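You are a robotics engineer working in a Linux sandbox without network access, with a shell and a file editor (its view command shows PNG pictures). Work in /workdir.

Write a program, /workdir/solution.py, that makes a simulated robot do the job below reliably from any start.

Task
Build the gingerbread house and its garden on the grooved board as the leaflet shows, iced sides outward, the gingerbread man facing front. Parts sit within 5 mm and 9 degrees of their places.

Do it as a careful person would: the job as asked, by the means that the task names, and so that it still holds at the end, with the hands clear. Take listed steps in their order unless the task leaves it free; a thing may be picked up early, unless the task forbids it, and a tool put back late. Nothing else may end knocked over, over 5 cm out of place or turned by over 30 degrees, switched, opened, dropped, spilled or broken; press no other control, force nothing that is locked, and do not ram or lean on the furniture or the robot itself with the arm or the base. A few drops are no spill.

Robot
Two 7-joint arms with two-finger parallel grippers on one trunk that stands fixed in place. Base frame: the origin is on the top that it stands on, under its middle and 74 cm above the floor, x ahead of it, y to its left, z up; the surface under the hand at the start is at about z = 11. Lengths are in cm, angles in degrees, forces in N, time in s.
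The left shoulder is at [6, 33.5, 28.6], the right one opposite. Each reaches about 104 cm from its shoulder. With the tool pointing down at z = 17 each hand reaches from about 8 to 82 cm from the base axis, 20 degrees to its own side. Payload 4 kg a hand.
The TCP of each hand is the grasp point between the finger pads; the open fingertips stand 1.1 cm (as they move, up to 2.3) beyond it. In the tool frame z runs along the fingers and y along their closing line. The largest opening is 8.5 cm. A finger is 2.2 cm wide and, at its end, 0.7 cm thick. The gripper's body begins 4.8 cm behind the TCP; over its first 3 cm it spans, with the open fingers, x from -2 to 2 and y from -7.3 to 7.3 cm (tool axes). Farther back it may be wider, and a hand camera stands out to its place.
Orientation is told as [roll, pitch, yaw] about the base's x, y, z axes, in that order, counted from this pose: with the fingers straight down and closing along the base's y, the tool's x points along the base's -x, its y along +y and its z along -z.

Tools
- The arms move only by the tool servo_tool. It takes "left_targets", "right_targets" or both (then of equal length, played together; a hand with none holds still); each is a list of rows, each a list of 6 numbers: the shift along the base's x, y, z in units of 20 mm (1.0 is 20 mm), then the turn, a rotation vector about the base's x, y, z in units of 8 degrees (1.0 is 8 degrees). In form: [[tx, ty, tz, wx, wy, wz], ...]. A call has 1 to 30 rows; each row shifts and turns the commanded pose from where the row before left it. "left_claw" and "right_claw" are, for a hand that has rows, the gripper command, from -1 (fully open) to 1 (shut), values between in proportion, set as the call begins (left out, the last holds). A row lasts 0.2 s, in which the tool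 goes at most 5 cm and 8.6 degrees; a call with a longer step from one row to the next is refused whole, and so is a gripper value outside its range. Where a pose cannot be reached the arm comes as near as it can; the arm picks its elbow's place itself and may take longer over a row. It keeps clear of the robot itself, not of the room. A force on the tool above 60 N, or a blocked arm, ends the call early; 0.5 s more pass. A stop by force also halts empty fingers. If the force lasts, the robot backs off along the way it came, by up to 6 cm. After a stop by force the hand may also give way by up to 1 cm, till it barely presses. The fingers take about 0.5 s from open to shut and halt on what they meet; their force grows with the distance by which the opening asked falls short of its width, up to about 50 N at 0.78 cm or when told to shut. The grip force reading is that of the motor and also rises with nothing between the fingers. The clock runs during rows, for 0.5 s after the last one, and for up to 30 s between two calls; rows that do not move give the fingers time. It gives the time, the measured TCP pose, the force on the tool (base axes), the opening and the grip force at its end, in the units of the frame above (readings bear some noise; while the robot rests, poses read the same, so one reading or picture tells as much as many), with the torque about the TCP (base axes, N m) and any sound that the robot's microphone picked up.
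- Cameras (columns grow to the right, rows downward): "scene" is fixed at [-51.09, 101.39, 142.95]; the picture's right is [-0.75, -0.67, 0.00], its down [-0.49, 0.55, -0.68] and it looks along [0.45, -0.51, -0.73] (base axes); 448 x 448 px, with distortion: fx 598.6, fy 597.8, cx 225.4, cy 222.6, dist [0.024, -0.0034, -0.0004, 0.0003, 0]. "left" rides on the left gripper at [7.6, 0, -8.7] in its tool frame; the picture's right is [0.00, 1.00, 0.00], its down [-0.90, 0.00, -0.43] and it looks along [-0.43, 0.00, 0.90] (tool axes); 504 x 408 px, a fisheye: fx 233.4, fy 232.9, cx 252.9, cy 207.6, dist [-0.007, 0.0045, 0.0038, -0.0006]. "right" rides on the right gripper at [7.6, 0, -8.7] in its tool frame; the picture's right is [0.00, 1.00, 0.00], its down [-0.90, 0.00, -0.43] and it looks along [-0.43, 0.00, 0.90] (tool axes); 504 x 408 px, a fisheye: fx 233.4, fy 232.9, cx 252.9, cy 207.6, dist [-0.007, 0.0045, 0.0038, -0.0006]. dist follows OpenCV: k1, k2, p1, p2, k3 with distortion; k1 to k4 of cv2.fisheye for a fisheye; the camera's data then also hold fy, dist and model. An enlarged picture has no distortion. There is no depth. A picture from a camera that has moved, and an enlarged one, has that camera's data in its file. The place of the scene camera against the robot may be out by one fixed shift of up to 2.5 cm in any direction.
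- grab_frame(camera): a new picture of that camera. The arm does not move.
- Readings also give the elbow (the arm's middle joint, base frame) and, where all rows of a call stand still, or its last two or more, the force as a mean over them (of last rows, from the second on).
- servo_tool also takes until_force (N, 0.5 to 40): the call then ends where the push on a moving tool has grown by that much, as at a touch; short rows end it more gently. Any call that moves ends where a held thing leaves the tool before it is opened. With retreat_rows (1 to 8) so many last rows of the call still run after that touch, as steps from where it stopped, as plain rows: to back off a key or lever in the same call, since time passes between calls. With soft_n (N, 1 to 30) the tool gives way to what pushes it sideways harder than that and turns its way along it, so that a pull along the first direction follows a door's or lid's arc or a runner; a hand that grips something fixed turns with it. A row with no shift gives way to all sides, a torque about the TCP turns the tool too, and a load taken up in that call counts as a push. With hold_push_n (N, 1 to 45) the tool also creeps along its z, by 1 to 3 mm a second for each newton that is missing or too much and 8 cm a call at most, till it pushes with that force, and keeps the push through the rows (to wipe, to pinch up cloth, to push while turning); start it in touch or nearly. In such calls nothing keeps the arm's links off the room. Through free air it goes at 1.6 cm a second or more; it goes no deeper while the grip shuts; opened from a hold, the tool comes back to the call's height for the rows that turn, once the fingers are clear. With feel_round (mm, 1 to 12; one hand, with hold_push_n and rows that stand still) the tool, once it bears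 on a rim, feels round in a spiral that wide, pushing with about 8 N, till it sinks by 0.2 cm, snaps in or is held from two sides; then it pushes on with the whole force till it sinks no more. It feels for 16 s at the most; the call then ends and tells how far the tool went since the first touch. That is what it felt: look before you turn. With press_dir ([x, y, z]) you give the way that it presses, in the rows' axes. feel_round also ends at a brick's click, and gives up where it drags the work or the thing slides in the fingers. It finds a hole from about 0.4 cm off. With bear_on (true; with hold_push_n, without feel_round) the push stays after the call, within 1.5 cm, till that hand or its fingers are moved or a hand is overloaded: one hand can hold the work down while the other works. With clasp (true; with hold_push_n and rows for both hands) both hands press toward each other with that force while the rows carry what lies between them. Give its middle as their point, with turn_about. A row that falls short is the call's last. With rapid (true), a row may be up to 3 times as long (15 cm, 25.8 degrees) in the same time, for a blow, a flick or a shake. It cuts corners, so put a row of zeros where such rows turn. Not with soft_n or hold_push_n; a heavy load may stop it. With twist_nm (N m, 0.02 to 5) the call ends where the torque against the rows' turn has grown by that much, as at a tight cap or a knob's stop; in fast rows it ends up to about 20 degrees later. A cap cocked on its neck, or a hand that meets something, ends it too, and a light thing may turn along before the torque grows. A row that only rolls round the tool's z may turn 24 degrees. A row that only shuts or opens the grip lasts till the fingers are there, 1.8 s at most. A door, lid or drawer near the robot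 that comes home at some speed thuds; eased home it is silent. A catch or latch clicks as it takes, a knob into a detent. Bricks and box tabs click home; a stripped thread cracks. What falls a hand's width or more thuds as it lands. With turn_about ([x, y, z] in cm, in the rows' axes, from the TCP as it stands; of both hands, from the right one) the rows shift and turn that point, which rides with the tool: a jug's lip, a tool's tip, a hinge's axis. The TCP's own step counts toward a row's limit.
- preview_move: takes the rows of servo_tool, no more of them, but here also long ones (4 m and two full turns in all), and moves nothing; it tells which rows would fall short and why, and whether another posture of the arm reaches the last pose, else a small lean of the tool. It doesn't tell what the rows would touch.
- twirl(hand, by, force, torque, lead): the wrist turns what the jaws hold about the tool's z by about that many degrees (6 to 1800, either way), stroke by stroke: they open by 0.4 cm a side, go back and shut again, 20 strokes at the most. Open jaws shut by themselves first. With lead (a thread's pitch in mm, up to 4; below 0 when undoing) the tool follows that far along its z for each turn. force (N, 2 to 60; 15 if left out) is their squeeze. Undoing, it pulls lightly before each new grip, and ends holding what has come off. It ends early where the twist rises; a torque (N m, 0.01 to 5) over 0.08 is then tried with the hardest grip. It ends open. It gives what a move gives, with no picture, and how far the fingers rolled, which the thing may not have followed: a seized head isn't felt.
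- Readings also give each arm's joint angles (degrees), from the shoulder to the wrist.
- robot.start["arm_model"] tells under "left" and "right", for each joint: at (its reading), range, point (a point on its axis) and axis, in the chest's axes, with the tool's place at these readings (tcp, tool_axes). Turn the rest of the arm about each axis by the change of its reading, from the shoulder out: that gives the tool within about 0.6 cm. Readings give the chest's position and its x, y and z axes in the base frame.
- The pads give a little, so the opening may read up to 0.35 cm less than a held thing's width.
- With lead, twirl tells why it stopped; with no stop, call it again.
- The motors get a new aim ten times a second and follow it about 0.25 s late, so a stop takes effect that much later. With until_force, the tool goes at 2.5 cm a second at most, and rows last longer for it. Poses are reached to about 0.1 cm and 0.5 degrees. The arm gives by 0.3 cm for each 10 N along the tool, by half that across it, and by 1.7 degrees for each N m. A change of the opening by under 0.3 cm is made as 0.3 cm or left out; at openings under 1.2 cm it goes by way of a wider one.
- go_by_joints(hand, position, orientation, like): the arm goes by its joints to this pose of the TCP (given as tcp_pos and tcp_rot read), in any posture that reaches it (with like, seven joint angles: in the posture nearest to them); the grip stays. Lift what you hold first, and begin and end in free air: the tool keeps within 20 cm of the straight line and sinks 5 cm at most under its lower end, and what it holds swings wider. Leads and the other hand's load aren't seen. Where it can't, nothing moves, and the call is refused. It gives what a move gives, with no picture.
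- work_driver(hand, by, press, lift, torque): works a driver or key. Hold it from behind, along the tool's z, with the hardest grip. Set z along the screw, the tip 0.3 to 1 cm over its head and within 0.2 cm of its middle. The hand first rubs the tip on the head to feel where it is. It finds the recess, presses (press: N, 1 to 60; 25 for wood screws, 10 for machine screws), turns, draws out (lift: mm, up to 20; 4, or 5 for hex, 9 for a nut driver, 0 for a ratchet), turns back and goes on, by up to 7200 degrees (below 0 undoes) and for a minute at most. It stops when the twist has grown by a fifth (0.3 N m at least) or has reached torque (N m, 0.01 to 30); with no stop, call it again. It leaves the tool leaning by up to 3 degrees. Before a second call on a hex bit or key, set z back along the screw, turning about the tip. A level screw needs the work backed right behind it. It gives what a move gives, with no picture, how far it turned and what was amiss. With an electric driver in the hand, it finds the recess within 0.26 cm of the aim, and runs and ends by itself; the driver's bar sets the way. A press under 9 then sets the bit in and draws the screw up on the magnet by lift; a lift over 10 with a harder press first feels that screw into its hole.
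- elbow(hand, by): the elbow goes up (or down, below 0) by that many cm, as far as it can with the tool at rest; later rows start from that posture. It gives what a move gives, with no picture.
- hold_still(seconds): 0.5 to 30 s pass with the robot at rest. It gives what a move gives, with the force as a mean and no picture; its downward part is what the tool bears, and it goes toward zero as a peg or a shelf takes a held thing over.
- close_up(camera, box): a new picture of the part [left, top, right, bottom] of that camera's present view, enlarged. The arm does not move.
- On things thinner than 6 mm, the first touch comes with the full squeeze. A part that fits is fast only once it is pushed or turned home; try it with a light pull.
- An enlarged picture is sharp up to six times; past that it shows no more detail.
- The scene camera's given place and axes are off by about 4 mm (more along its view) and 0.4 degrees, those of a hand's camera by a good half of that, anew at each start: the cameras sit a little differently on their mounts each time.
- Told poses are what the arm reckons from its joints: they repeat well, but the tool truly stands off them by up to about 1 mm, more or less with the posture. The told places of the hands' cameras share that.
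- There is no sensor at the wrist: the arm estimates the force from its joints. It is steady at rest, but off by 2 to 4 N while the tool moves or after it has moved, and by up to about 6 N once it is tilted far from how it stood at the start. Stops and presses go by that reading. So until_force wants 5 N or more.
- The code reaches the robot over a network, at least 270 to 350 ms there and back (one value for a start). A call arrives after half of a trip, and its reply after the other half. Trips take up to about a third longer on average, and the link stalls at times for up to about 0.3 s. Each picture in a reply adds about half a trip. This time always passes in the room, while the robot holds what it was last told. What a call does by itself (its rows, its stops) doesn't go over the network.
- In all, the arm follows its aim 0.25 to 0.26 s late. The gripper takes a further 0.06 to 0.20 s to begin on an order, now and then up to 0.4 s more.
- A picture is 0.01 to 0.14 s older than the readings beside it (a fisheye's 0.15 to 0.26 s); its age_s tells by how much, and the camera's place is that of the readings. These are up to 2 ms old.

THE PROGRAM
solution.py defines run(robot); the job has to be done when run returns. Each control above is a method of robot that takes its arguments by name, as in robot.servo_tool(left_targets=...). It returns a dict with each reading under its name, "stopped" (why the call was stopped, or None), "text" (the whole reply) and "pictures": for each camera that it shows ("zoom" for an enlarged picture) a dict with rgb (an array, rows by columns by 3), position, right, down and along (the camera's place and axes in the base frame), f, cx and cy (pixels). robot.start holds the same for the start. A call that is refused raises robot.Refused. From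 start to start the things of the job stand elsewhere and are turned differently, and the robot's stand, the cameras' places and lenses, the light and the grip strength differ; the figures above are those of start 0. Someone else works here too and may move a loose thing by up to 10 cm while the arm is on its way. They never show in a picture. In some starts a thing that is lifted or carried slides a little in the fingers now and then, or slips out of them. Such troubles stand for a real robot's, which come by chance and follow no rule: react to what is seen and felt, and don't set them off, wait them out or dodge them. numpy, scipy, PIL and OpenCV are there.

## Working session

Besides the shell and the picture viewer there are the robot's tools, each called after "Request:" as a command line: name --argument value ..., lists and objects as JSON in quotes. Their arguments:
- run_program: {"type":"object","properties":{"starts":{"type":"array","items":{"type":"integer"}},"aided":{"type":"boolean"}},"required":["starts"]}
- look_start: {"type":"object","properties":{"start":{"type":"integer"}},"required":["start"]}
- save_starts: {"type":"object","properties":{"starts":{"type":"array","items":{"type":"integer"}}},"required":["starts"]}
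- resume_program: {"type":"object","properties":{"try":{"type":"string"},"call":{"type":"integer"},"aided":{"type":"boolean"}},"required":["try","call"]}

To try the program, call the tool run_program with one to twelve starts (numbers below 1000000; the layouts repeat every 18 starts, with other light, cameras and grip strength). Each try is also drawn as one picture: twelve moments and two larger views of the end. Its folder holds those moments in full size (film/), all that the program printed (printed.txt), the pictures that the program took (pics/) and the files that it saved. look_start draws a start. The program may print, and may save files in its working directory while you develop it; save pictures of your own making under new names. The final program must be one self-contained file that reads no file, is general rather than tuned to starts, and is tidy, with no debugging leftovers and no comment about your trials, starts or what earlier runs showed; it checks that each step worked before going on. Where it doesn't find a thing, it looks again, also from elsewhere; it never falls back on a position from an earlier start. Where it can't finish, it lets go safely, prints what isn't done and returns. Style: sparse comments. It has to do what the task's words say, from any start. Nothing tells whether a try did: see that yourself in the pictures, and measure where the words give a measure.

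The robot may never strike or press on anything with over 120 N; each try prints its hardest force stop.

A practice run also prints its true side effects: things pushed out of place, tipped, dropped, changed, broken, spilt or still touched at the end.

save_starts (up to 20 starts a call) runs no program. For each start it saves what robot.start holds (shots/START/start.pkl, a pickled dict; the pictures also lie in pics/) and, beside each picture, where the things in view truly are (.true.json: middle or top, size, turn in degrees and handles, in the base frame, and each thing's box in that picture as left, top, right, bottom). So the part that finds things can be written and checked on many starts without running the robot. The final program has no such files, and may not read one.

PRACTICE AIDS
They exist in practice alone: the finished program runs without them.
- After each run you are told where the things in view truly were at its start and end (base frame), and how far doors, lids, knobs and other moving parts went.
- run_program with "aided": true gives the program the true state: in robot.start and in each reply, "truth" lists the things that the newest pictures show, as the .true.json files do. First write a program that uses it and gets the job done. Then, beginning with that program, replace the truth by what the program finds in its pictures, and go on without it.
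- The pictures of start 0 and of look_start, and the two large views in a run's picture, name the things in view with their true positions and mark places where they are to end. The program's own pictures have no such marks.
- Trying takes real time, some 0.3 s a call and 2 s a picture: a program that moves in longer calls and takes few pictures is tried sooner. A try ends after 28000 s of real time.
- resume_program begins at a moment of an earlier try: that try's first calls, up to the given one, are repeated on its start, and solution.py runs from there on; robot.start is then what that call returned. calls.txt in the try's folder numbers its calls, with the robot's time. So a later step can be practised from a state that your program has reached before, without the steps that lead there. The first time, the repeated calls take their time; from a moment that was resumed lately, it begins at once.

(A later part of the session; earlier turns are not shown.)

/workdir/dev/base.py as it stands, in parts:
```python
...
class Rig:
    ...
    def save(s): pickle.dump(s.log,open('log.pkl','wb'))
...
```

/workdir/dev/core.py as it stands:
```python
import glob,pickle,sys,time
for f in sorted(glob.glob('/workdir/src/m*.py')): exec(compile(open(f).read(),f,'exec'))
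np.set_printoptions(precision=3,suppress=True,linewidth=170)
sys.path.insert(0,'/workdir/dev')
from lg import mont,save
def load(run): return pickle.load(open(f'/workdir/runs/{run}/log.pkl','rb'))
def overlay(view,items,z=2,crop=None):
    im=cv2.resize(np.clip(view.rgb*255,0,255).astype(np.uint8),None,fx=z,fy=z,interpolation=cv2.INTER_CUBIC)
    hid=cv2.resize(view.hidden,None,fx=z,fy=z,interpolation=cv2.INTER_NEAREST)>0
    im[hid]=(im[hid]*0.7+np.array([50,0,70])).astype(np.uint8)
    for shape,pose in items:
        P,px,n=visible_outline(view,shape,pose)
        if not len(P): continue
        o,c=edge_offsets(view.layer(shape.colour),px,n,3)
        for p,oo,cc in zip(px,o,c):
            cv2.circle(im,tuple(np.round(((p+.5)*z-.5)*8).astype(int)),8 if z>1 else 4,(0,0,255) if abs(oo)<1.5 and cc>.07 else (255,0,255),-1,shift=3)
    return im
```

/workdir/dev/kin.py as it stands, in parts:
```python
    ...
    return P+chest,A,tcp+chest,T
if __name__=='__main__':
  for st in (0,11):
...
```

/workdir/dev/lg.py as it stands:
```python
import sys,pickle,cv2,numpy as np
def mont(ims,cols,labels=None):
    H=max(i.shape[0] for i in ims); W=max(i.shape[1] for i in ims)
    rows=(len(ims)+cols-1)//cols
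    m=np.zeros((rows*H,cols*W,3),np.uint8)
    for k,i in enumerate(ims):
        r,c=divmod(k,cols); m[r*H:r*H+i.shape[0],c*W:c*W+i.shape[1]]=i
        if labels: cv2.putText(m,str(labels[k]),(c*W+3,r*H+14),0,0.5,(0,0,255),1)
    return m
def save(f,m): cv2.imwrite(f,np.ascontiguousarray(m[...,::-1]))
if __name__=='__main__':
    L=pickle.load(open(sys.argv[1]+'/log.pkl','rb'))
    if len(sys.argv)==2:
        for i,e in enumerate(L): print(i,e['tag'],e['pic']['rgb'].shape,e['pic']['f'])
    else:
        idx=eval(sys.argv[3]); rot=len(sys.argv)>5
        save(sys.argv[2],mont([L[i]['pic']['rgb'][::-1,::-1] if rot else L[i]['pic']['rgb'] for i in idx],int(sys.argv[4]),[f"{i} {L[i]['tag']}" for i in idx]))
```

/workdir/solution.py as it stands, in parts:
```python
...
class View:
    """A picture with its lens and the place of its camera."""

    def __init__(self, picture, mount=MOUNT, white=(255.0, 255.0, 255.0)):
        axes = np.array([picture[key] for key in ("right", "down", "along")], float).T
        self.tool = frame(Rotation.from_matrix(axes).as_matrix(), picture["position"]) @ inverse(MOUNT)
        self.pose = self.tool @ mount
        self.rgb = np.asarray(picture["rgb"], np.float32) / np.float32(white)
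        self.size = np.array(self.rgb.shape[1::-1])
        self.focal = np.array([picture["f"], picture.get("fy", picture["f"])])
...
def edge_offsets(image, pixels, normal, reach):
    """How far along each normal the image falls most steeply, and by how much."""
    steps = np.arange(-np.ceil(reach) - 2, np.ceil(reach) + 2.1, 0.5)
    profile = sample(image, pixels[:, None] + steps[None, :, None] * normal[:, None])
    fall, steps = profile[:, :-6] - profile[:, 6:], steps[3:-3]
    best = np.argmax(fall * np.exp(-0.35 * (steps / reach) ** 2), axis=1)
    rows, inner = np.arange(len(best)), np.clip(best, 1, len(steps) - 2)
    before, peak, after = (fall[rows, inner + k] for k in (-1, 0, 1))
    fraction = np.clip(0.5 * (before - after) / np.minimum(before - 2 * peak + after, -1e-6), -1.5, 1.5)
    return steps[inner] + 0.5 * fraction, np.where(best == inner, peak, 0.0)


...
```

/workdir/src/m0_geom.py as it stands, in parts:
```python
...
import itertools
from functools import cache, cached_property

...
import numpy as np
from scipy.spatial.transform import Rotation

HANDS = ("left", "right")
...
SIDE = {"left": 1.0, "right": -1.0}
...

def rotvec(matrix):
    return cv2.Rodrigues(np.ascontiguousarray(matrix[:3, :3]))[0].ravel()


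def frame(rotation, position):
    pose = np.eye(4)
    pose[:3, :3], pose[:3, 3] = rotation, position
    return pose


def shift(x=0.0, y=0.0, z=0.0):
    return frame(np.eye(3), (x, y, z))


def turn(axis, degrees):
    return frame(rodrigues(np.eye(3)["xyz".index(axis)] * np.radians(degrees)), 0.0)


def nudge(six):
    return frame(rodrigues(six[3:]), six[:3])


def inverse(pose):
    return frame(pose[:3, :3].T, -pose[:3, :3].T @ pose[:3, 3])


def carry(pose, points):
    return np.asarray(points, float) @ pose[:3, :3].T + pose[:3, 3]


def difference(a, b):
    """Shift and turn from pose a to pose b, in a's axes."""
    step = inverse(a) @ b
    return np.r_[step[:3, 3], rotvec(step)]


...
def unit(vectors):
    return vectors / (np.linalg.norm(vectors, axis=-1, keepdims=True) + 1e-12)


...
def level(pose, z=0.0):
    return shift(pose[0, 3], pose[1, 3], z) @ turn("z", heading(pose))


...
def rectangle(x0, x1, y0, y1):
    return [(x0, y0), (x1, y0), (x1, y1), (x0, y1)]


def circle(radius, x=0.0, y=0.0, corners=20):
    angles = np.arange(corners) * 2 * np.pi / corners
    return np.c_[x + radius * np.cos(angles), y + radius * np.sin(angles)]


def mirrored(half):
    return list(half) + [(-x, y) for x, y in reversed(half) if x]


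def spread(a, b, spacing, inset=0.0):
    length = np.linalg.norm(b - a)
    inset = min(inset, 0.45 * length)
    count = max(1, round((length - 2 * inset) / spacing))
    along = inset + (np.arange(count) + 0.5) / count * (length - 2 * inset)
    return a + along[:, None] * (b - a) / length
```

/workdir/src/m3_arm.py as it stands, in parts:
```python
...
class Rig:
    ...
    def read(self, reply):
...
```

```bash
cd /workdir; ls runs | tail -7; python3 - <<'E'
import sys; sys.path.insert(0,'dev')
from core import *
ims=[]
for st in (1,7):
    L=load(f'010_start{st}'); ims+=[L[i]['pic']['rgb'] for i in (0,2,4,1,3,5)]
save('dev/a.png',mont(ims,3))
E
```

```text
010_start9
011_start12
011_start13
011_start14
011_start15
011_start16
011_start17
```

View /workdir/dev/a.png

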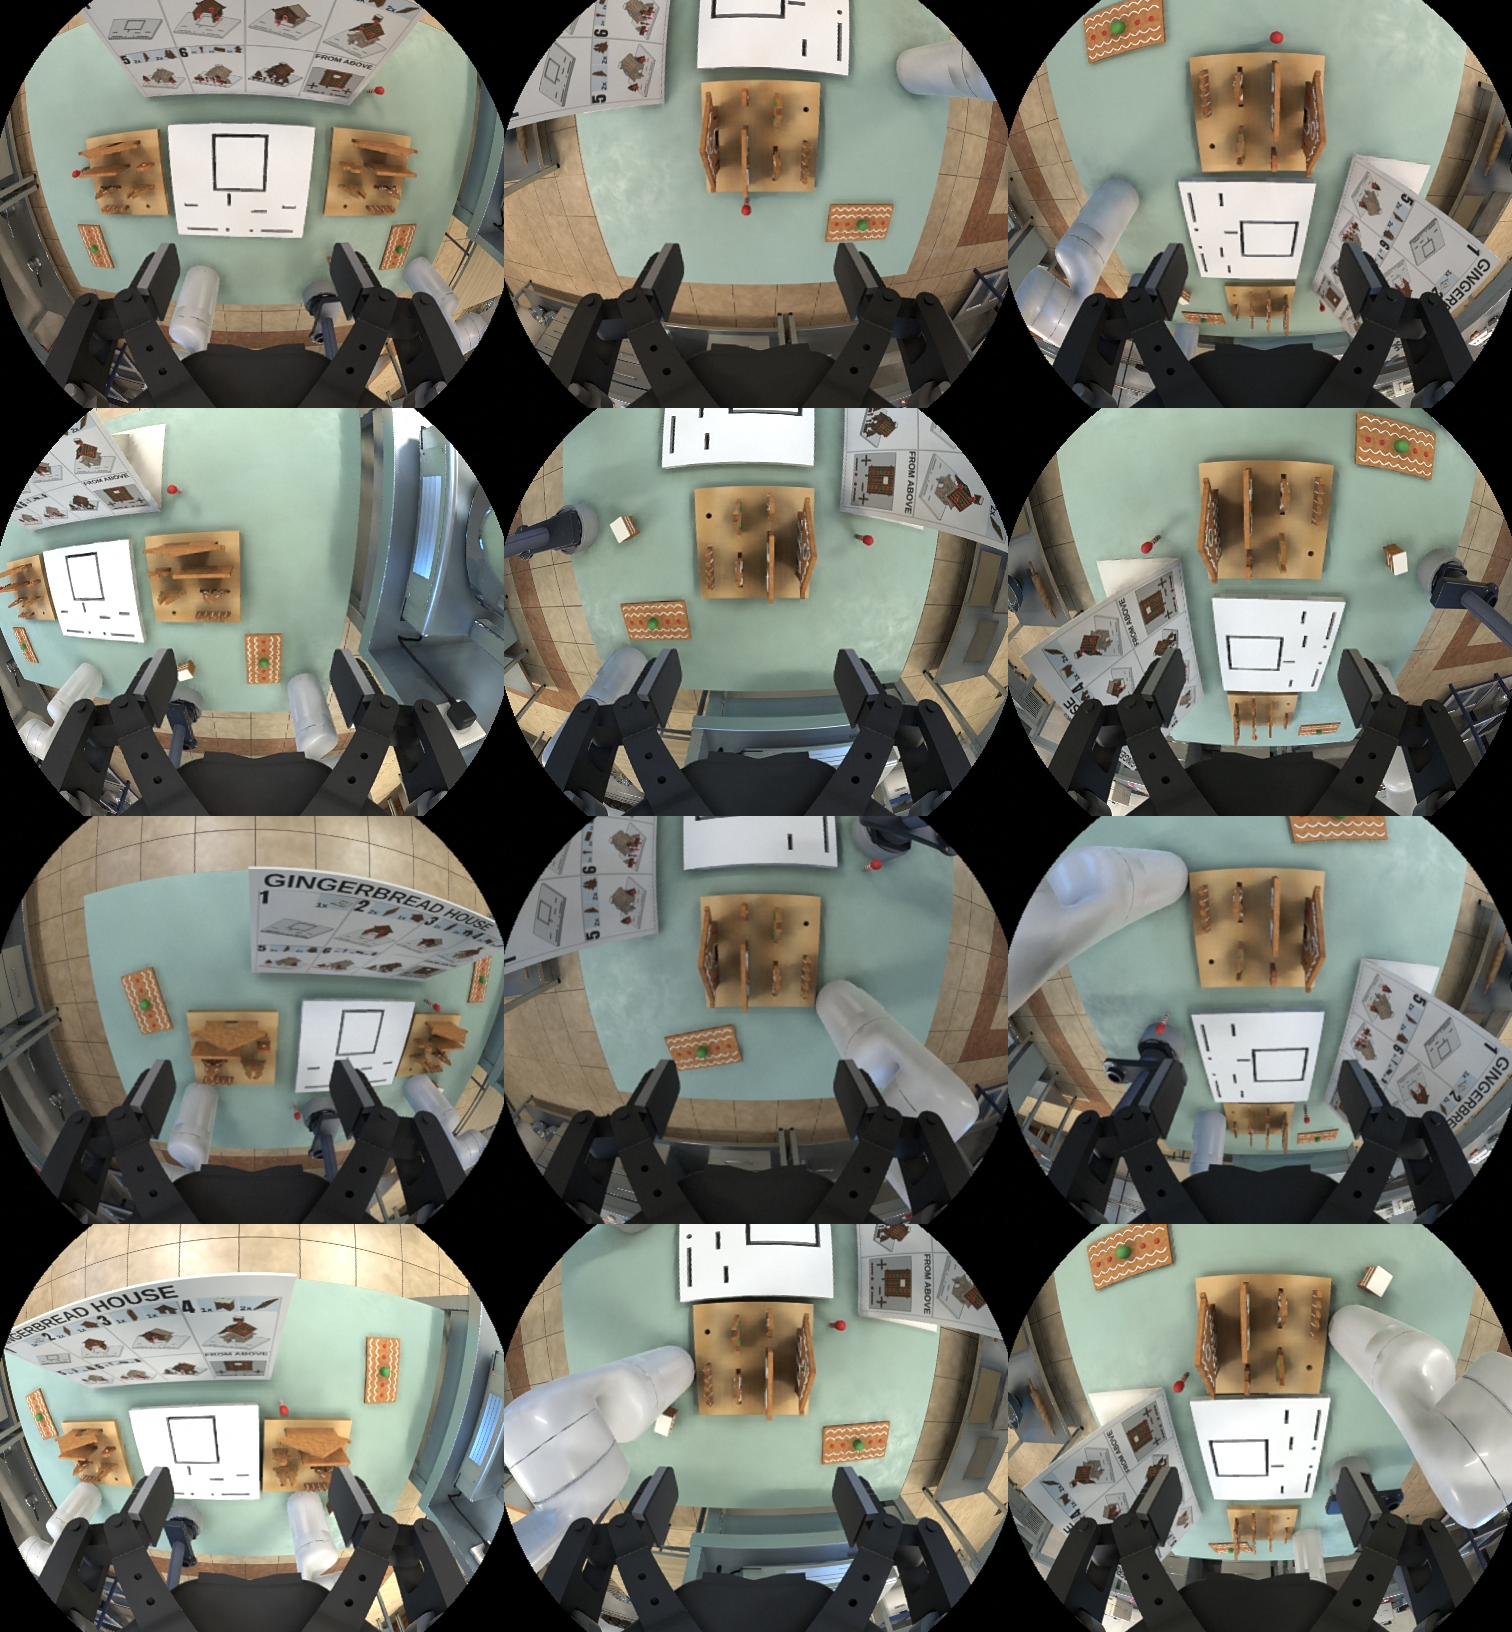

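```bash
cd /workdir; cat > src/m1_shapes.py <<'E'


# ---------------------------------------------------------------- shapes

FLAT, UPRIGHT, SIDEWAYS = np.eye(4), turn("x", 90), turn("z", 90) @ turn("x", 90)


def prism(ring, low, high, place):
    """The two ends, the side normals and the axis of a prism."""
    ring = np.array(ring, float)
    if cv2.contourArea(np.float32(ring), True) < 0:
        ring = ring[::-1]
    lower, upper = (carry(place, np.c_[ring, np.full(len(ring), z)]) for z in (low, high))
    return lower, upper, unit(np.cross(np.roll(lower, -1, 0) - lower, place[:3, 2])), place[:3, 2]


def edges(prisms):
    for lower, upper, sides, axis in prisms:
        for i in range(len(lower)):
            yield lower[i - 1], lower[i], sides[i - 1], -axis
            yield upper[i - 1], upper[i], sides[i - 1], axis
            if np.cross(sides[i - 1], sides[i]) @ axis > 0:
                yield lower[i], upper[i], sides[i - 1], sides[i]


def faces(prisms):
    """Polygons that cover the prisms, with sides short enough to bend in a fisheye."""
    for lower, upper, _, _ in prisms:
        for ring in (lower, upper, *np.stack([lower, np.roll(lower, -1, 0), np.roll(upper, -1, 0), upper], 1)):
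            yield np.concatenate([np.linspace(a, b, 1 + int(np.linalg.norm(b - a) / 2.5), endpoint=False)
                                  for a, b in zip(ring, np.roll(ring, -1, 0))])


class Shape:
    """A solid made of prisms, each given as (ring, low, high, placement). The first one has the colour."""

    def __init__(self, parts, colour="biscuit"):
        self.parts, self.colour = parts, colour
        self.prisms = [prism(*part) for part in parts]
        self.corners = np.concatenate([np.r_[lower, upper] for lower, upper, _, _ in self.prisms])
        self.middle = (self.corners.min(0) + self.corners.max(0)) / 2
        self.radius = np.linalg.norm(self.corners - self.middle, axis=1).max()

    @cached_property
    def faces(self):
        return list(faces(self.prisms))

    @property
    def cover(self):
        """The faces that can hide its own outline."""
        return self.faces

    @cached_property
    def cloud(self):
        points = np.concatenate([self.corners] + [spread(a, b, 0.7) for a, b, _, _ in edges(self.prisms)])
        return points[np.unique(np.round(points / 0.25), axis=0, return_index=True)[1]]

    @cached_property
    def planes(self):
        hulls = [prism(cv2.convexHull(np.float32(ring))[:, 0], *rest) for ring, *rest in self.parts]
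        normals = [np.r_[sides, [-axis, axis]] for _, _, sides, axis in hulls]
        anchors = np.concatenate([np.r_[lower, lower[:1], upper[:1]] for lower, upper, _, _ in hulls])
        starts = np.cumsum([0] + [len(n) for n in normals[:-1]])
        normals = np.concatenate(normals)
        return normals.T, (normals * anchors).sum(1), starts

    def gap(self, points):
        """A lower bound of the points' distance from the convex hulls of the prisms."""
        normals, offsets, starts = self.planes
        near = points[((points > self.corners.min(0) - 2) & (points < self.corners.max(0) + 2)).all(1)]
        return np.maximum.reduceat(near @ normals - offsets, starts, axis=1).min(initial=2.0)

    @cached_property
    def samples(self):
        return np.array([np.r_[p, unit(b - a), first, second] for a, b, first, second in edges(self.prisms[:1])
                         for p in spread(a, b, 0.25, 0.15)])

    def outline(self, eye):
        """Points, directions and outward normals of the edges that are in silhouette from eye."""
        points, along, first, second = np.split(self.samples, 4, axis=1)
        sight = eye - points
        keep = ((first * sight).sum(1) > 0) != ((second * sight).sum(1) > 0)
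        return points[keep], along[keep], (first + second)[keep]


class Slab(Shape):
    """A flat block, known by the rims of its top and of the holes in it."""
    cover = ()

    def __init__(self, ring, height, colour, holes=(), islands=()):
        super().__init__([(ring, 0.0, height, FLAT)], colour)
        rims = []
        for rings, sign, spacing in (([ring], 1, 0.4), (islands, 1, 0.35), (holes, -1, 0.3)):
            for _, top, sides, _ in (prism(each, 0.0, height, FLAT) for each in rings):
                for a, b, side in zip(top, np.roll(top, -1, 0), sides):
                    rims += [np.r_[p, unit(b - a), sign * side] for p in spread(a, b, spacing, 0.2)]
        self.rims = np.array(rims)

    def outline(self, eye):
        return np.split(self.rims, 3, axis=1)


class Post(Shape):
    """A stick with red bands and a red head, which is given as (radius, height) pairs."""

    def __init__(self, stem, bands, head):
        widest = max(head)[0]
        super().__init__([(circle(0.9 * widest, corners=10), head[1][1], head[-2][1], FLAT),
                          (circle(stem, corners=8), 0.0, head[-1][1], FLAT)], "red")
        self.stem, self.bands = stem, bands
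        self.head = np.concatenate([np.c_[circle(r, corners=36), np.full(36, z)] for r, z in head])

    @cached_property
    def cover(self):
        return list(faces(self.prisms[:1]))

    def outline(self, eye):
        up, sight = np.array([0.0, 0.0, 1.0]), unit(eye - self.head.mean(0))
        side = unit(np.cross(up, sight))
        near = np.cross(side, up)
        rows = [np.r_[self.head[np.argmax(self.head @ outward)], np.cross(outward, sight), outward]
                for outward in circle(1.0) @ [side, np.cross(sight, side)]]
        for (low, high), sign in itertools.product(self.bands, (-1, 1)):
            rows += [np.r_[sign * self.stem * side + z * up, up, sign * side] for z in np.linspace(low, high, 5)[1:4]]
            rows.append(np.r_[self.stem * near + (high if sign > 0 else low) * up, side, sign * up])
        return np.split(np.array(rows), 3, axis=1)


THICK, GROOVE, TOP, SEAT = 0.7, 0.76, 1.8, 0.6


def plate(half_outline):
    """x runs along a plate and z up from its foot; its iced side looks toward -y."""
    return Shape([(mirrored(half_outline), -THICK / 2, THICK / 2, UPRIGHT)])


def slot(x, y, length, width=GROOVE):
    return rectangle(x - length / 2, x + length / 2, y - width / 2, y + width / 2)


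def box(x0, x1, y0, y1, z0, z1):
    return rectangle(x0, x1, y0, y1), z0, z1, FLAT


def rod(radius, low, high):
    return circle(radius, corners=12), low, high, FLAT


BOARD = Slab(
    slot(0, 0, 29, 25), TOP, "white",
    holes=[slot(0, 4.5, 11.06, 12.04), slot(-2.2, -3.39, GROOVE, 2.86), slot(4.2, -6.0, 3.46)]
    + [ring for s in (-1, 1)
       for ring in (slot(s * 10.6, -4.8, 3.06), slot(s * 8.5, -10.8, 7.26), circle(0.5, s * 2.7, -10.8, 10))],
    islands=[slot(0, 4.5, 9.54, 10.52)])
RACK = Slab(rectangle(-10.0, 10.0, -17.5, 2.5), 1.6, "biscuit")

TIERS = [(3.1, 0.0), (1.75, 2.38), (2.5, 2.38), (1.2, 4.58), (1.9, 4.58)]
EAVES = [(5.5, 0.0), (5.5, 5.3), (7.0, 6.3), (7.75, 7.1), (7.2, 7.65), (6.65, 6.95), (0.0, 12.5)]
SHAPES = {
    "wall": plate([(5.25, 0.0), (5.25, 7.4)]),
    "plain gable": plate(EAVES),
    "doorway gable": plate([(0.0, 5.7), (0.7, 5.7), (1.4, 4.8), (1.4, 0.0)] + EAVES),
    "door": plate([(1.4, 0.0), (1.4, 4.4), (0.7, 5.3)]),
    "lower tree": plate([(1.5, 0.0), (1.5, 1.3)] + [(x, z + 1.3) for x, z in TIERS]
                        + [(0.65, 7.8), (0.38, 7.6), (0.38, 4.9)]),
    "upper tree": plate([(0.38, 3.5), (0.38, 0.3), (0.58, 0.0)] + TIERS + [(0.0, 8.0)]),
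    "fence": plate([(3.6, 0.0), (3.6, 3.4), (2.88, 4.2), (2.16, 3.4), (1.44, 4.2), (0.72, 3.4), (0.0, 4.2)]),
    "man": plate([(1.7, 0.0), (1.7, 1.25), (1.05, 3.8), (2.0, 3.9), (2.3, 4.4), (2.0, 4.9), (0.6, 5.2),
                  (1.0, 5.7), (1.0, 6.45), (0.5, 7.0)]),
    "roof": Shape([box(-4.35, 4.35, -7.5, 7.5, 0.0, THICK), rod(1.05, THICK, 2.3)]),
    "chimney": Shape([(mirrored([(0.0, 1.4), (1.7, 0.0), (1.9, 0.0), (1.9, 3.8)]), -1.3, 1.3, UPRIGHT),
                      box(-2.0, 2.0, -1.4, 1.4, 3.8, 4.3)]),
    "post": Post(0.45, [(1.4, 1.8), (2.2, 2.6), (3.0, 3.4)],
                 [(0.5, 4.0), (0.75, 4.4), (0.84, 4.8), (0.84, 5.4), (0.75, 5.8), (0.55, 6.15), (0.25, 6.3)]),
}
TOPS = {
    "roof": Slab(slot(0, 0, 8.7, 15.0), THICK, "biscuit"),
    "chimney": Slab(slot(0, 0, 4.0, 2.8), 4.3, "white"),
    "post": Slab(circle(0.85, corners=12), 5.2, "red"),
}


@cache
def gripper(opening, whole=True):
    """The hand in the tool frame; without whole, only what its own camera sees of it."""
    half, back = opening / 2, 1.2 * (opening / 8.5) ** 2.7
    parts = [(mirrored([(1.6, -5.0), (4.3, -8.3), (4.3, -10.0)]), -1.85, 1.85, SIDEWAYS)]
    for side in (-1, 1):
        knuckle = [(half + 0.2, 1.45), (half + 1.5, 1.45), (half + 3.3, 2.1), (half + 3.7, 2.7), (half + 0.2, 3.3)]
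        links = [(half + 3.7, 2.7 + back), (6.5 + 0.25 * half, 6.4 + 0.65 * half),
                 (6.2 + 0.2 * half, 7.3 + 0.6 * half), (3.0, 6.0 + 0.6 * half), (half + 0.2, 3.3 + back)]
        for ring, lift, width in ((rectangle(half, half + 0.7, -2.35, 1.5), back, 1.1),
                                  (rectangle(half, half + 1.4, -1.7, 2.0), back, 0.8),
                                  (knuckle, back, 1.45), (links, 0.0, 1.85)):
            parts.append(([(side * y, -h - lift) for y, h in ring], -width, width, SIDEWAYS))
    if whole:
        parts += [rod(4.1, -31.0, -10.0), box(3.5, 9.9, -1.5, 1.5, -12.5, -8.4),
                  box(-5.7, -3.0, -1.6, 1.6, -12.5, -8.3), box(3.0, 8.2, -4.6, 4.6, -18.0, -13.2)]
    return Shape(parts)


def clearance(shape, pose, others):
    """The least gap between a shape and others, which are (shape, pose) pairs; 2 cm counts as free."""
    least, middle = 2.0, carry(pose, shape.middle)
    for other, place in others:
        if np.linalg.norm(carry(place, other.middle) - middle) < shape.radius + other.radius + least:
            relative = inverse(pose) @ place
            least = min(least, shape.gap(carry(relative, other.cloud)),
                        other.gap(carry(inverse(relative), shape.cloud)))
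    return least
E
cat > src/m2_vision.py <<'E'


# ---------------------------------------------------------------- vision

MOUNT = shift(7.57, 0.0, -8.73) @ turn("y", -25.49) @ turn("z", 90)

COLOURS = {
    "white": lambda r, g, b: np.minimum(np.minimum(r, g), b),
    "biscuit": lambda r, g, b: (2 * r - g - b) / (r + g + b + 0.12),
    "red": lambda r, g, b: (r - 2 * g + b) / (r + g + b + 0.12),
}


class View:
    """A picture with its lens and the place of its camera."""

    def __init__(self, picture, mount=MOUNT):
        axes = np.transpose([picture[key] for key in ("right", "down", "along")])
        self.tool = frame(Rotation.from_matrix(axes).as_matrix(), picture["position"]) @ inverse(MOUNT)
        self.pose = self.tool @ mount
        self.rgb = np.float32(picture["rgb"]) / 255
        self.size = np.array(self.rgb.shape[1::-1])
        self.focal = np.array([picture["f"], picture.get("fy", picture["f"])])
        self.centre = np.array([picture["cx"], picture["cy"]])
        self.fisheye = picture["dist"] if picture.get("model") == "fisheye" else None
        self.rim = np.full(self.rgb.shape[:2], self.fisheye is not None, np.uint8)
        cv2.circle(self.rim, self.centre.astype(int).tolist(), self.size[0] // 2 - 8, 0, -1)
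        self.hidden, self.own, self.layers = self.rim, [], {}

    def project(self, points):
        local = (points - self.pose[:3, 3]) @ self.pose[:3, :3]
        if self.fisheye is None:
            return local[..., :2] / np.maximum(local[..., 2:], 0.5) * self.focal + self.centre
        radius = np.linalg.norm(local[..., :2], axis=-1, keepdims=True) + 1e-9
        angle = np.arctan2(radius, local[..., 2:])
        bent = angle * np.polyval([*self.fisheye[::-1], 1.0], np.minimum(angle, 1.3) ** 2)
        return local[..., :2] / radius * bent * self.focal + self.centre

    def scale(self, points):
        """Pixels to the centimetre at the points."""
        return self.focal[0] / np.linalg.norm(points - self.pose[:3, 3], axis=-1)

    def layer(self, colour):
        if colour not in self.layers:
            self.layers[colour] = COLOURS[colour](*cv2.split(cv2.GaussianBlur(self.rgb, (0, 0), 0.8)))
        return self.layers[colour]

    def paint(self, polygons, pose):
        mask = np.zeros_like(self.rim)
        points = carry(pose, np.concatenate(polygons))
        ahead = (points - self.pose[:3, 3]) @ self.pose[:3, 2] > 1.0
        pixels = np.round(np.clip(self.project(points), -4000, 4000) * 8).astype(np.int32)
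        ends = np.cumsum([len(polygon) for polygon in polygons])
        for first, last in zip([0, *ends], ends):
            if ahead[first:last].any():
                cv2.fillPoly(mask, [pixels[first:last][ahead[first:last]]], 1, shift=3)
        return mask

    def hide(self, solids, margin=3):
        """Leaves out the robot and the solids, which are (shape, pose) pairs, from now on."""
        mask = self.rim.copy()
        for shape, pose in [*self.own, *solids]:
            mask |= self.paint(shape.faces, pose)
        self.hidden = cv2.dilate(mask, np.ones((2 * margin + 1, 2 * margin + 1), np.uint8))
        return self

    def free(self, pixels):
        x, y = np.round(np.clip(pixels, 0, self.size - 1)).astype(int).T
        return ((pixels > 3) & (pixels < self.size - 4)).all(-1) & (self.hidden[y, x] == 0).T


def sample(image, pixels):
    pixels = np.float32(pixels)
    return cv2.remap(image, pixels[..., 0], pixels[..., 1], cv2.INTER_LINEAR, borderMode=cv2.BORDER_REPLICATE)


def visible_outline(view, shape, pose, floor=-1.0):
    """Outline points above the floor that the view can show, their pixels and outward pixel normals."""
    points, along, outward = shape.outline(carry(inverse(pose), view.pose[:3, 3]))
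    pixels = view.project(carry(pose, points))
    tangent = unit(view.project(carry(pose, points + 0.01 * along)) - pixels)
    normal = np.c_[-tangent[:, 1], tangent[:, 0]]
    normal *= np.sign(((view.project(carry(pose, points + 0.01 * outward)) - pixels) * normal).sum(1))[:, None]
    keep = view.free(pixels) & (carry(pose, points)[:, 2] > floor)
    if keep.any() and shape.cover:
        keep &= sample(view.paint(shape.cover, pose), (pixels + 2.5 * normal)[None])[0] == 0
    return points[keep], pixels[keep], normal[keep]


def edge_offsets(image, pixels, normal, reach):
    """How far along each normal the image falls most steeply, and by how much."""
    steps = np.arange(-np.ceil(reach) - 2, np.ceil(reach) + 2.1, 0.5)
    profile = sample(image, pixels[:, None] + steps[None, :, None] * normal[:, None])
    fall, steps = profile[:, :-6] - profile[:, 6:], steps[3:-3]
    best = np.argmax(fall * np.exp(-0.35 * (steps / reach) ** 2), axis=1)
    rows, inner = np.arange(len(best)), np.clip(best, 1, len(steps) - 2)
    before, peak, after = (fall[rows, inner + k] for k in (-1, 0, 1))
    fraction = np.clip(0.5 * (before - after) / np.minimum(before - 2 * peak + after, -1e-6), -1.5, 1.5)
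    return steps[inner] + 0.5 * fraction, np.where(best == inner, peak, 0.0)


Fit = namedtuple("Fit", "pose expected found share")


def fit(shape, pose, views, doubt, reaches, prior=None, floor=-1.0):
    """Fits the shape's outline to the views' edges, which are sought within each of the reaches in turn.

    doubt is that of the prior pose, in cm and degrees along the shape's axes. Blur makes edges swell,
    so each view's swell is fitted too.
    """
    prior = pose if prior is None else prior
    stiffness = 1.0 / np.r_[doubt[:3], np.radians(doubt[3:]), np.full(len(views), 0.3)]
    probes = [np.eye(4)] + [nudge(1e-4 * axis) for axis in np.eye(6)]
    swell = np.zeros(len(views))
    for reach in reaches:
        matches = []
        for index, view in enumerate(views):
            points, pixels, normal = visible_outline(view, shape, pose, floor)
            if len(points):
                width = max(2.0, reach * view.scale(carry(pose, shape.middle)))
                offset, contrast = edge_offsets(view.layer(shape.colour), pixels, normal, width)
                weight = np.clip((contrast - 0.04) / 0.1, 0.0, 1.0)
                matches.append((index, points, normal, (pixels * normal).sum(1) + offset, weight, width))
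        for _ in range(4):
            rows, errors = [np.diag(stiffness)], [-stiffness * np.r_[difference(prior, pose), swell]]
            expected = found = 0
            for index, points, normal, goal, weight, width in matches:
                values = (views[index].project(np.array([carry(pose @ p, points) for p in probes])) * normal).sum(2)
                error = goal - values[0] - swell[index]
                trust = np.sqrt(weight) / (1 + (error / max(0.8, 0.3 * width)) ** 2) / 1.5
                slopes = np.c_[(values[1:] - values[0]).T / 1e-4, np.eye(len(views))[[index] * len(points)]]
                rows.append(slopes * trust[:, None])
                errors.append(error * trust)
                expected += len(points)
                found += int(((np.abs(error) < max(1.2, 0.6 * width)) & (weight > 0.3)).sum())
            step = np.linalg.lstsq(np.vstack(rows), np.concatenate(errors), rcond=None)[0]
            pose, swell = pose @ nudge(step[:6]), swell + step[6:]
    return Fit(pose, expected, found, found / max(expected, 1))


def search(slab, views, region, yaws, count=1, cell=0.4):
    """The best level poses for the slab's top in a region (x0, x1, y0, y1), as (contrast, pose) pairs."""
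    border = np.ceil(slab.radius + np.abs(slab.middle[:2]).max())
    xs, ys = (np.arange(low - border, high + border, cell) for low, high in np.reshape(region, (2, 2)))
    grid = np.stack(np.meshgrid(xs, ys, slab.rims[0, 2], indexing="ij"), -1)[:, :, 0]
    total, weight = np.zeros((2, *grid.shape[:2]), np.float32)
    for view in views:
        pixels = view.project(grid)
        share = view.free(pixels) * view.scale(grid) ** 2
        total += share * sample(view.layer(slab.colour), pixels)
        weight += share
    seen = np.float32(weight > 0)
    image = total / np.maximum(weight, 1e-6)
    half = int(border / cell)
    scores = []
    for yaw in yaws:
        means = []
        for depth in (-0.55, 0.45):
            cells = np.round(carry(turn("z", yaw), slab.rims[:, :3] + depth * slab.rims[:, 6:]) / cell).astype(int)
            kernel = np.zeros((2 * half + 1, 2 * half + 1), np.float32)
            np.add.at(kernel, (cells[:, 0] + half, cells[:, 1] + half), 1 / len(cells))
            means.append([cv2.filter2D(layer, -1, kernel)[half:-half, half:-half] for layer in (image, seen)])
        (inside, inner), (outside, outer) = means
        contrast = inside / np.maximum(inner, 1e-3) - outside / np.maximum(outer, 1e-3)
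        scores.append(contrast * np.clip(2 * np.minimum(inner, outer) - 0.6, 0.0, 1.0))
    best, which = np.max(scores, axis=0), np.argmax(scores, axis=0)
    found = []
    for _ in range(count):
        i, j = np.unravel_index(np.argmax(best), best.shape)
        found.append((best[i, j], shift(xs[i + half], ys[j + half]) @ turn("z", yaws[which[i, j]])))
        cv2.circle(best, (int(j), int(i)), int(0.7 * slab.radius / cell), -1.0, -1)
    return found
E
sed -i 's/^from functools import cache, cached_property/from collections import namedtuple\nfrom functools import cache, cached_property/' src/m0_geom.py
cat > dev/u1.py <<'E'
from core import *
from scipy.optimize import least_squares
import json
def runof(st): return f'010_start{st}' if st<12 else f'011_start{st}'
out={}
for st in range(18):
    L=load(runof(st)); T={}
    for e in L:
        for t in e['truth']: T[(t['name'],round(t['centre'][0]),round(t['centre'][1]))]=t
    out[st]=list(T.values())
    V=[View(e['pic']) for e in L]
    for v in V: v.own=[(gripper(8.5,False),v.tool)]; v.hide([])
    t0=time.time()
    c=search(BOARD,V[:2],(10,50,-25,35),np.arange(-110,-69,2.),2)
    f=fit(BOARD,c[0][1],V[:2],[1,1,.02,.05,.05,3],[.8,.5,.3]); t1=time.time()
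    b=[t for t in out[st] if 'board' in t['name']][0]
    s=f"{st} B {c[0][0]:.2f} {c[1][0]:.2f} {f.share:.2f} {f.pose[:2,3]-b['centre'][:2]} {t1-t0:.2f}s"
    for h,n in zip(HANDS,('doorway gable','plain gable')):
        x,y=f.pose[:2,3]; y+=SIDE[h]*27.5
        c=search(RACK,V[:2],(x,x+20,y-8,y+8),[-90.],2)
        g=[t for t in out[st] if n==t['name']][0]
        s+=f" R {c[0][0]:.2f} {c[1][0]:.2f} {c[0][1][:2,3]-g['centre'][:2]}"
    print(s,[(t['name'][:4],*np.round(t['centre'][:2]).astype(int).tolist()) for t in out[st] if t['name'].split()[-1] in('panel','chimney')])
json.dump(out,open('dev/layouts.json','w'))
print({t['name']:(t['size'],t['foot_top_z']) for t in out[11]})
E
python3 dev/u1.py
```

```text
0 B 0.24 0.05 0.54 [-0.188 -0.471] 0.40s R 0.20 0.06 [ 0.212 -0.171] R 0.19 0.05 [-0.188  0.229] [('roof', 36, 49)]
1 B 0.37 0.08 0.74 [-0.048 -0.141] 0.39s R 0.18 0.05 [-0.048 -0.741] R 0.22 0.03 [0.352 0.059] [('roof', 15, 66)]
2 B 0.36 0.09 0.98 [ 0.282 -0.016] 0.39s R 0.18 0.05 [ 0.182 -0.116] R 0.21 0.08 [0.582 0.284] [('roof', 18, 59)]
3 B 0.29 0.06 0.79 [-0.281  0.454] 0.38s R 0.18 0.06 [-0.181  0.154] R 0.18 0.05 [-0.181  0.154] [('roof', 34, 60)]
4 B 0.37 0.08 0.94 [0.33  0.167] 0.38s R 0.19 0.06 [ 0.43  -0.133] R 0.22 0.06 [0.43  0.267] [('roof', 36, 62)]
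5 B 0.27 0.06 0.68 [0.655 0.236] 0.32s R 0.18 0.04 [0.555 0.036] R 0.19 0.03 [0.155 0.036] [('roof', 39, 61)]
6 B 0.26 0.06 0.79 [0.275 0.252] 0.27s R 0.15 0.04 [0.575 0.252] R 0.17 0.05 [0.575 0.252] [('roof', 11, 47)]
7 B 0.29 0.06 0.92 [0.192 0.224] 0.28s R 0.18 0.05 [0.592 0.124] R 0.15 0.05 [0.592 0.524] [('roof', 33, 43)]
8 B 0.32 0.08 0.97 [0.034 0.077] 0.28s R 0.18 0.06 [ 0.234 -0.123] R 0.20 0.06 [0.234 0.277] [('roof', 27, 61)]
9 B 0.31 0.07 0.85 [ 0.334 -0.03 ] 0.40s R 0.19 0.05 [ 0.334 -0.23 ] R 0.22 0.05 [0.334 0.17 ] [('roof', 14, 49)]
10 B 0.29 0.07 0.81 [ 0.178 -0.318] 0.42s R 0.16 0.04 [ 0.378 -0.118] R 0.18 0.04 [0.378 0.282] [('roof', 33, 47)]
11 B 0.38 0.08 0.94 [0.129 0.179] 0.41s R 0.19 0.05 [ 0.029 -0.321] R 0.20 0.05 [0.429 0.079] [('roof', 21, 53)]
12 B 0.29 0.07 0.92 [ 0.082 -0.086] 0.39s R 0.19 0.04 [0.282 0.014] R 0.19 0.07 [ 0.282 -0.386] [('roof', 26, 51)]
13 B 0.29 0.07 0.75 [0.074 0.309] 0.27s R 0.20 0.05 [ 0.274 -0.391] R 0.20 0.04 [0.274 0.409] [('roof', 21, 44)]
14 B 0.36 0.08 1.00 [0.277 0.214] 0.31s R 0.17 0.04 [ 0.577 -0.186] R 0.16 0.04 [0.577 0.614] [('roof', 21, 45)]
15 B 0.31 0.06 0.82 [0.116 0.351] 0.40s R 0.16 0.04 [ 0.516 -0.149] R 0.18 0.05 [0.116 0.251] [('roof', 6, 48)]
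16 B 0.29 0.06 0.69 [-0.219  0.137] 0.34s R 0.21 0.07 [ 0.181 -0.163] R 0.20 0.05 [-0.219  0.237] [('roof', 22, 36)]
17 B 0.31 0.07 0.62 [0.401 0.366] 0.32s R 0.18 0.06 [ 0.201 -0.134] R 0.17 0.04 [ 0.201 -0.134] [('roof', 44, 54)]
{'grooved board': ([29.0, 25.0, 1.8], [0.0, 1.8]), 'doorway gable': ([15.6, 0.7, 12.5], [0.4, 12.9]), 'plain gable': ([15.6, 0.7, 12.5], [0.4, 12.9]), 'biscuit door': ([2.8, 0.7, 5.3], [0.4, 5.7]), 'gingerbread man': ([4.6, 0.7, 7.0], [0.4, 7.4]), 'window wall': ([10.5, 0.7, 7.4], [0.4, 7.8]), 'lower tree half': ([6.2, 0.7, 7.8], [0.4, 8.2]), 'upper tree half': ([6.2, 0.7, 8.0], [0.4, 8.4]), 'biscuit fence': ([7.2, 0.7, 4.2], [0.4, 4.6]), 'candy post': ([1.7, 1.7, 6.3], [0.0, 6.3]), 'roof panel': ([8.7, 15.0, 2.6], [0.0, 2.6])}
```

```bash
cd /workdir; python3 - <<'E'
s=open('src/m2_vision.py').read()
s=s.replace('"pose expected found share"','"pose expected found share covariance"')
s=s.replace('''            step = np.linalg.lstsq(np.vstack(rows), np.concatenate(errors), rcond=None)[0]
''','''            system = np.vstack(rows)
            covariance = np.linalg.inv(system.T @ system)
            step = covariance @ system.T @ np.concatenate(errors)
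''')
s=s.replace("found / max(expected, 1))","found / max(expected, 1), covariance[:6, :6])")
s+='''

def calibrate(views, board):
    """The cameras' true mounts and the board's pose, from each hand's views of the board."""
    sightings = []
    for index, hand in enumerate(HANDS):
        for view in views[hand]:
            seen = fit(BOARD, board, [view], [1, 1, 1, 1, 1, 2], [1.0, 0.6, 0.4, 0.25, 0.2])
            if seen.found > 100 and seen.share > 0.6:
                noise = seen.covariance + np.diag(np.repeat([0.04, 0.0015], 3) ** 2)
                weights = np.linalg.inv(np.linalg.cholesky(noise))
                sightings.append((index, view.tool, inverse(view.pose) @ seen.pose, weights))
    doubt = np.r_[np.tile(np.repeat([0.2, 0.005], 3), 2), 2.0, 2.0, 0.03, 0.0007, 0.0007, 0.1]

    def errors(x):
        *mounts, place = (base @ nudge(six) for base, six in zip((MOUNT, MOUNT, board), x.reshape(3, 6)))
        return np.concatenate([weights @ difference(place, tool @ mounts[index] @ seen)
                               for index, tool, seen, weights in sightings] + [x / doubt])

    solution = least_squares(errors, np.zeros(18), x_scale=doubt, diff_step=None, jac="3-point").x.reshape(3, 6)
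    return {hand: MOUNT @ nudge(six) for hand, six in zip(HANDS, solution)}, level(board @ nudge(solution[2]))
'''
open('src/m2_vision.py','w').write(s)
s=open('src/m0_geom.py').read()
s=s.replace("from scipy.spatial","from scipy.optimize import least_squares\nfrom scipy.spatial")
s=s.replace('''def rotvec(matrix):
    return cv2.Rodrigues(np.ascontiguousarray(matrix[:3, :3]))[0].ravel()
''','''def rotvec(matrix):
    sine = np.array([matrix[2, 1] - matrix[1, 2], matrix[0, 2] - matrix[2, 0], matrix[1, 0] - matrix[0, 1]]) / 2
    size, cosine = np.linalg.norm(sine), (np.trace(matrix[:3, :3]) - 1) / 2
    if cosine < -0.99:
        return Rotation.from_matrix(matrix[:3, :3]).as_rotvec()
    return sine * np.arctan2(size, cosine) / max(size, 1e-15)
''')
open('src/m0_geom.py','w').write(s)
s=open('src/m2_vision.py').read()
s=s.replace(', diff_step=None, jac="3-point"','')
open('src/m2_vision.py','w').write(s)
E
cat > dev/u2.py <<'E'
from core import *
import json
def runof(st): return f'010_start{st}' if st<12 else f'011_start{st}'
LAY=json.load(open('dev/layouts.json'))
def calibrated(st,say=False):
    L=load(runof(st)); V=[View(e['pic']) for e in L]
    for v in V: v.own=[(gripper(8.5,False),v.tool)]; v.hide([])
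    T={t['name']:t for t in LAY[str(st)]}; b=T['grooved board']
    B=shift(*b['centre'][:2])@turn('z',b['yaw']); t0=time.time()
    M,B1=calibrate({'left':V[::2],'right':V[1::2]},B); t1=time.time()
    for i,v in enumerate(V): v.pose=v.tool@M[HANDS[i%2]]
    R=[shift(*T[n]['centre'][:2])@turn('z',-90) for n in('doorway gable','plain gable')]
    if say:
        res=[fit(BOARD,B1,[v],[1,1,1,1,1,2],[.3,.2,.2]) for v in V]
        print(st,f'{t1-t0:.2f}s',difference(B,B1)[[0,1]],[r.found for r in res],np.array([np.abs(difference(B1,r.pose)[:3]).max() for r in res]).round(2),*[(difference(MOUNT,M[h])*[1,1,1,57,57,57]).round(2) for h in HANDS])
    return V,B1,R,L
def ortho(V,P,U,W,ur,vr,s):
    us=np.arange(ur[0],ur[1],1/s); vs=np.arange(vr[1],vr[0],-1/s); uu,vv=np.meshgrid(us,vs)
    G=np.array(P)+uu[...,None]*np.array(U)+vv[...,None]*np.array(W); tot=0; w=1e-6
    for v in V:
        px=v.project(G); f=(v.free(px)*v.scale(G)**2)[...,None]; tot=tot+f*sample(v.rgb,px); w=w+f
    im=np.clip(tot/w*255,0,255).astype(np.uint8); ov=im.copy(); k=1 if s>=20 else 5
    for u in range(int(np.ceil(ur[0]/k))*k,int(ur[1])+1,k):
        x=int(round((u-ur[0])*s)); cv2.line(ov,(x,0),(x,9999),(0,0,255),1); cv2.putText(im,str(u),(x+2,im.shape[0]-4),0,0.35,(0,0,255),1)
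    for u in range(int(np.ceil(vr[0]/k))*k,int(vr[1])+1,k):
        y=int(round((vr[1]-u)*s)); cv2.line(ov,(0,y),(9999,y),(0,0,255),1); cv2.putText(im,str(u),(2,y-2),0,0.35,(0,0,255),1)
    return cv2.addWeighted(im,.75,ov,.25,0)
if __name__=='__main__':
    ims=[]; E=[]
    for st in range(18):
        V,B,R,L=calibrated(st,True)
        for k,r in enumerate(R):
            row=[]
            for side in ((1,0),(-1,0),(0,1),(0,-1)):
                o=[]
                for v in V[2+k::2]:
                    pts,px,n=visible_outline(v,RACK,r); sel=(np.abs(pts[:,0]-10*side[0])<1e-3) if side[0] else (np.abs(pts[:,1]+7.5-10*side[1])<1e-3)
                    if sel.sum()<5: continue
                    off,c=edge_offsets(v.layer('biscuit'),px[sel],n[sel],3); sc=np.abs(((v.project(carry(r,pts[sel]+.1*np.r_[side,0]))-px[sel])*n[sel]).sum(1))*10
                    o+=list((off/sc)[c>.1])
                row.append(np.median(o) if o else np.nan)
            E.append(row)
        if st in (0,1,5,7,9,16): ims.append(ortho(V,[R[0][0,3],R[0][1,3]-27.5,0],[0,-1,0],[1,0,0],(-65,65),(-50,35),5))
    E=np.array(E); print(np.nanmedian(E[::2],0),np.nanmedian(E[1::2],0),np.nanstd(E,0))
    save('dev/a.png',mont(ims,3))
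E
python3 dev/u2.py
```

```text
0 0.27s [0.07 0.04] [724, 724, 286, 282, 724, 722] [0.05 0.02 0.03 0.04 0.09 0.06] [-0.07  0.18  0.88  0.22  0.01 -0.35] [ 0.33 -0.08  0.33  0.29  0.17  0.17]
1 0.13s [ 0.064 -0.028] [724, 724, 314, 240, 717, 724] [0.01 0.07 0.05 0.08 0.09 0.09] [-0.06  0.09 -0.12  0.14 -0.04 -0.02] [-0.03  0.16  0.1  -0.09  0.12 -0.2 ]
2 0.14s [-0.032  0.071] [672, 673, 169, 348, 723, 722] [0.11 0.06 0.06 0.05 0.1  0.04] [ 0.09  0.27  0.43  0.25 -0.11  0.2 ] [-0.08  0.16  0.02 -0.06  0.06  0.06]
3 0.13s [-0.098 -0.148] [717, 724, 233, 338, 721, 724] [0.11 0.21 0.14 0.11 0.09 0.1 ] [ 0.21  0.07 -0.28  0.23  0.07  0.08] [-0.15  0.18 -0.03  0.09 -0.13  0.52]
4 0.13s [0.068 0.089] [724, 724, 346, 174, 723, 723] [0.04 0.24 0.05 0.11 0.12 0.16] [ 0.03  0.15  0.02 -0.05  0.18 -0.07] [ 0.14  0.19  0.38  0.11  0.09 -0.4 ]
5 0.13s [-0.046  0.046] [724, 711, 302, 219, 724, 724] [0.1  0.06 0.02 0.04 0.02 0.05] [ 0.09  0.33  0.23 -0.19  0.1   0.11] [-0.09  0.    0.16  0.13 -0.02  0.25]
6 0.13s [-0.103  0.129] [617, 619, 196, 327, 724, 724] [0.33 0.23 0.11 0.13 0.14 0.1 ] [ 0.38  0.31  0.32  0.02 -0.07  0.06] [ 0.02  0.2   0.29  0.1  -0.14  0.43]
7 0.12s [-0.051  0.061] [561, 602, 179, 337, 723, 724] [0.31 0.14 0.04 0.07 0.05 0.03] [ 0.14  0.12  0.16  0.09 -0.21  0.11] [0.12 0.16 0.29 0.09 0.08 0.21]
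8 0.13s [-0.    0.04] [716, 724, 181, 345, 723, 724] [0.06 0.15 0.05 0.04 0.05 0.02] [ 0.06  0.07  0.04  0.23  0.07 -0.01] [ 0.05  0.18  0.02 -0.08 -0.01  0.3 ]
9 0.13s [-0.018  0.094] [724, 724, 280, 280, 723, 723] [0.06 0.04 0.03 0.05 0.07 0.03] [ 0.16  0.23  0.33  0.06 -0.23  0.08] [-0.04  0.05  0.42  0.   -0.01  0.21]
10 0.16s [-0.02  0.09] [710, 710, 281, 315, 723, 723] [0.14 0.1  0.09 0.12 0.07 0.05] [ 0.02  0.15 -0.08  0.01  0.   -0.16] [-0.13  0.09 -0.39  0.07 -0.02 -0.  ]
11 0.13s [0.058 0.054] [724, 724, 299, 268, 724, 724] [0.02 0.11 0.07 0.06 0.09 0.06] [ 0.26  0.11 -0.22 -0.1  -0.09  0.  ] [-0.09  0.02  0.35  0.13  0.23  0.13]
12 0.18s [ 0.063 -0.015] [710, 708, 316, 213, 724, 723] [0.16 0.18 0.03 0.05 0.03 0.02] [ 0.1   0.19  0.29  0.21  0.05 -0.31] [-0.31  0.17  0.36 -0.01  0.11  0.01]
13 0.13s [-0.087  0.094] [674, 654, 291, 285, 723, 724] [0.21 0.03 0.05 0.04 0.09 0.02] [-0.02  0.3   0.17  0.04 -0.18  0.03] [0.15 0.09 0.1  0.16 0.08 0.05]
14 0.14s [ 0.035 -0.041] [553, 601, 263, 323, 721, 724] [0.22 0.1  0.02 0.07 0.07 0.07] [ 0.16  0.26  0.03  0.06 -0.03 -0.16] [ 0.09  0.34 -0.21  0.03  0.28  0.08]
15 0.14s [-0.062 -0.031] [724, 715, 294, 284, 721, 724] [0.13 0.22 0.18 0.15 0.17 0.18] [ 0.05  0.31 -0.27  0.12  0.31 -0.36] [-0.02  0.16 -0.25  0.14  0.03  0.17]
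16 0.14s [-0.046 -0.071] [721, 724, 240, 325, 724, 724] [0.04 0.06 0.04 0.06 0.05 0.01] [ 0.15  0.1   0.53  0.07 -0.24 -0.14] [ 0.11 -0.02  0.1   0.16 -0.07  0.09]
17 0.13s [-0.05   0.024] [694, 690, 247, 311, 724, 721] [0.11 0.16 0.08 0.05 0.1  0.05] [ 0.25  0.28 -0.21 -0.11 -0.03  0.14] [-0.14  0.15  0.54  0.4   0.05  0.12]
[-0.078 -0.185 -0.123 -0.159] [-0.165 -0.064 -0.126 -0.147] [0.11  0.134 0.089 0.097]
```

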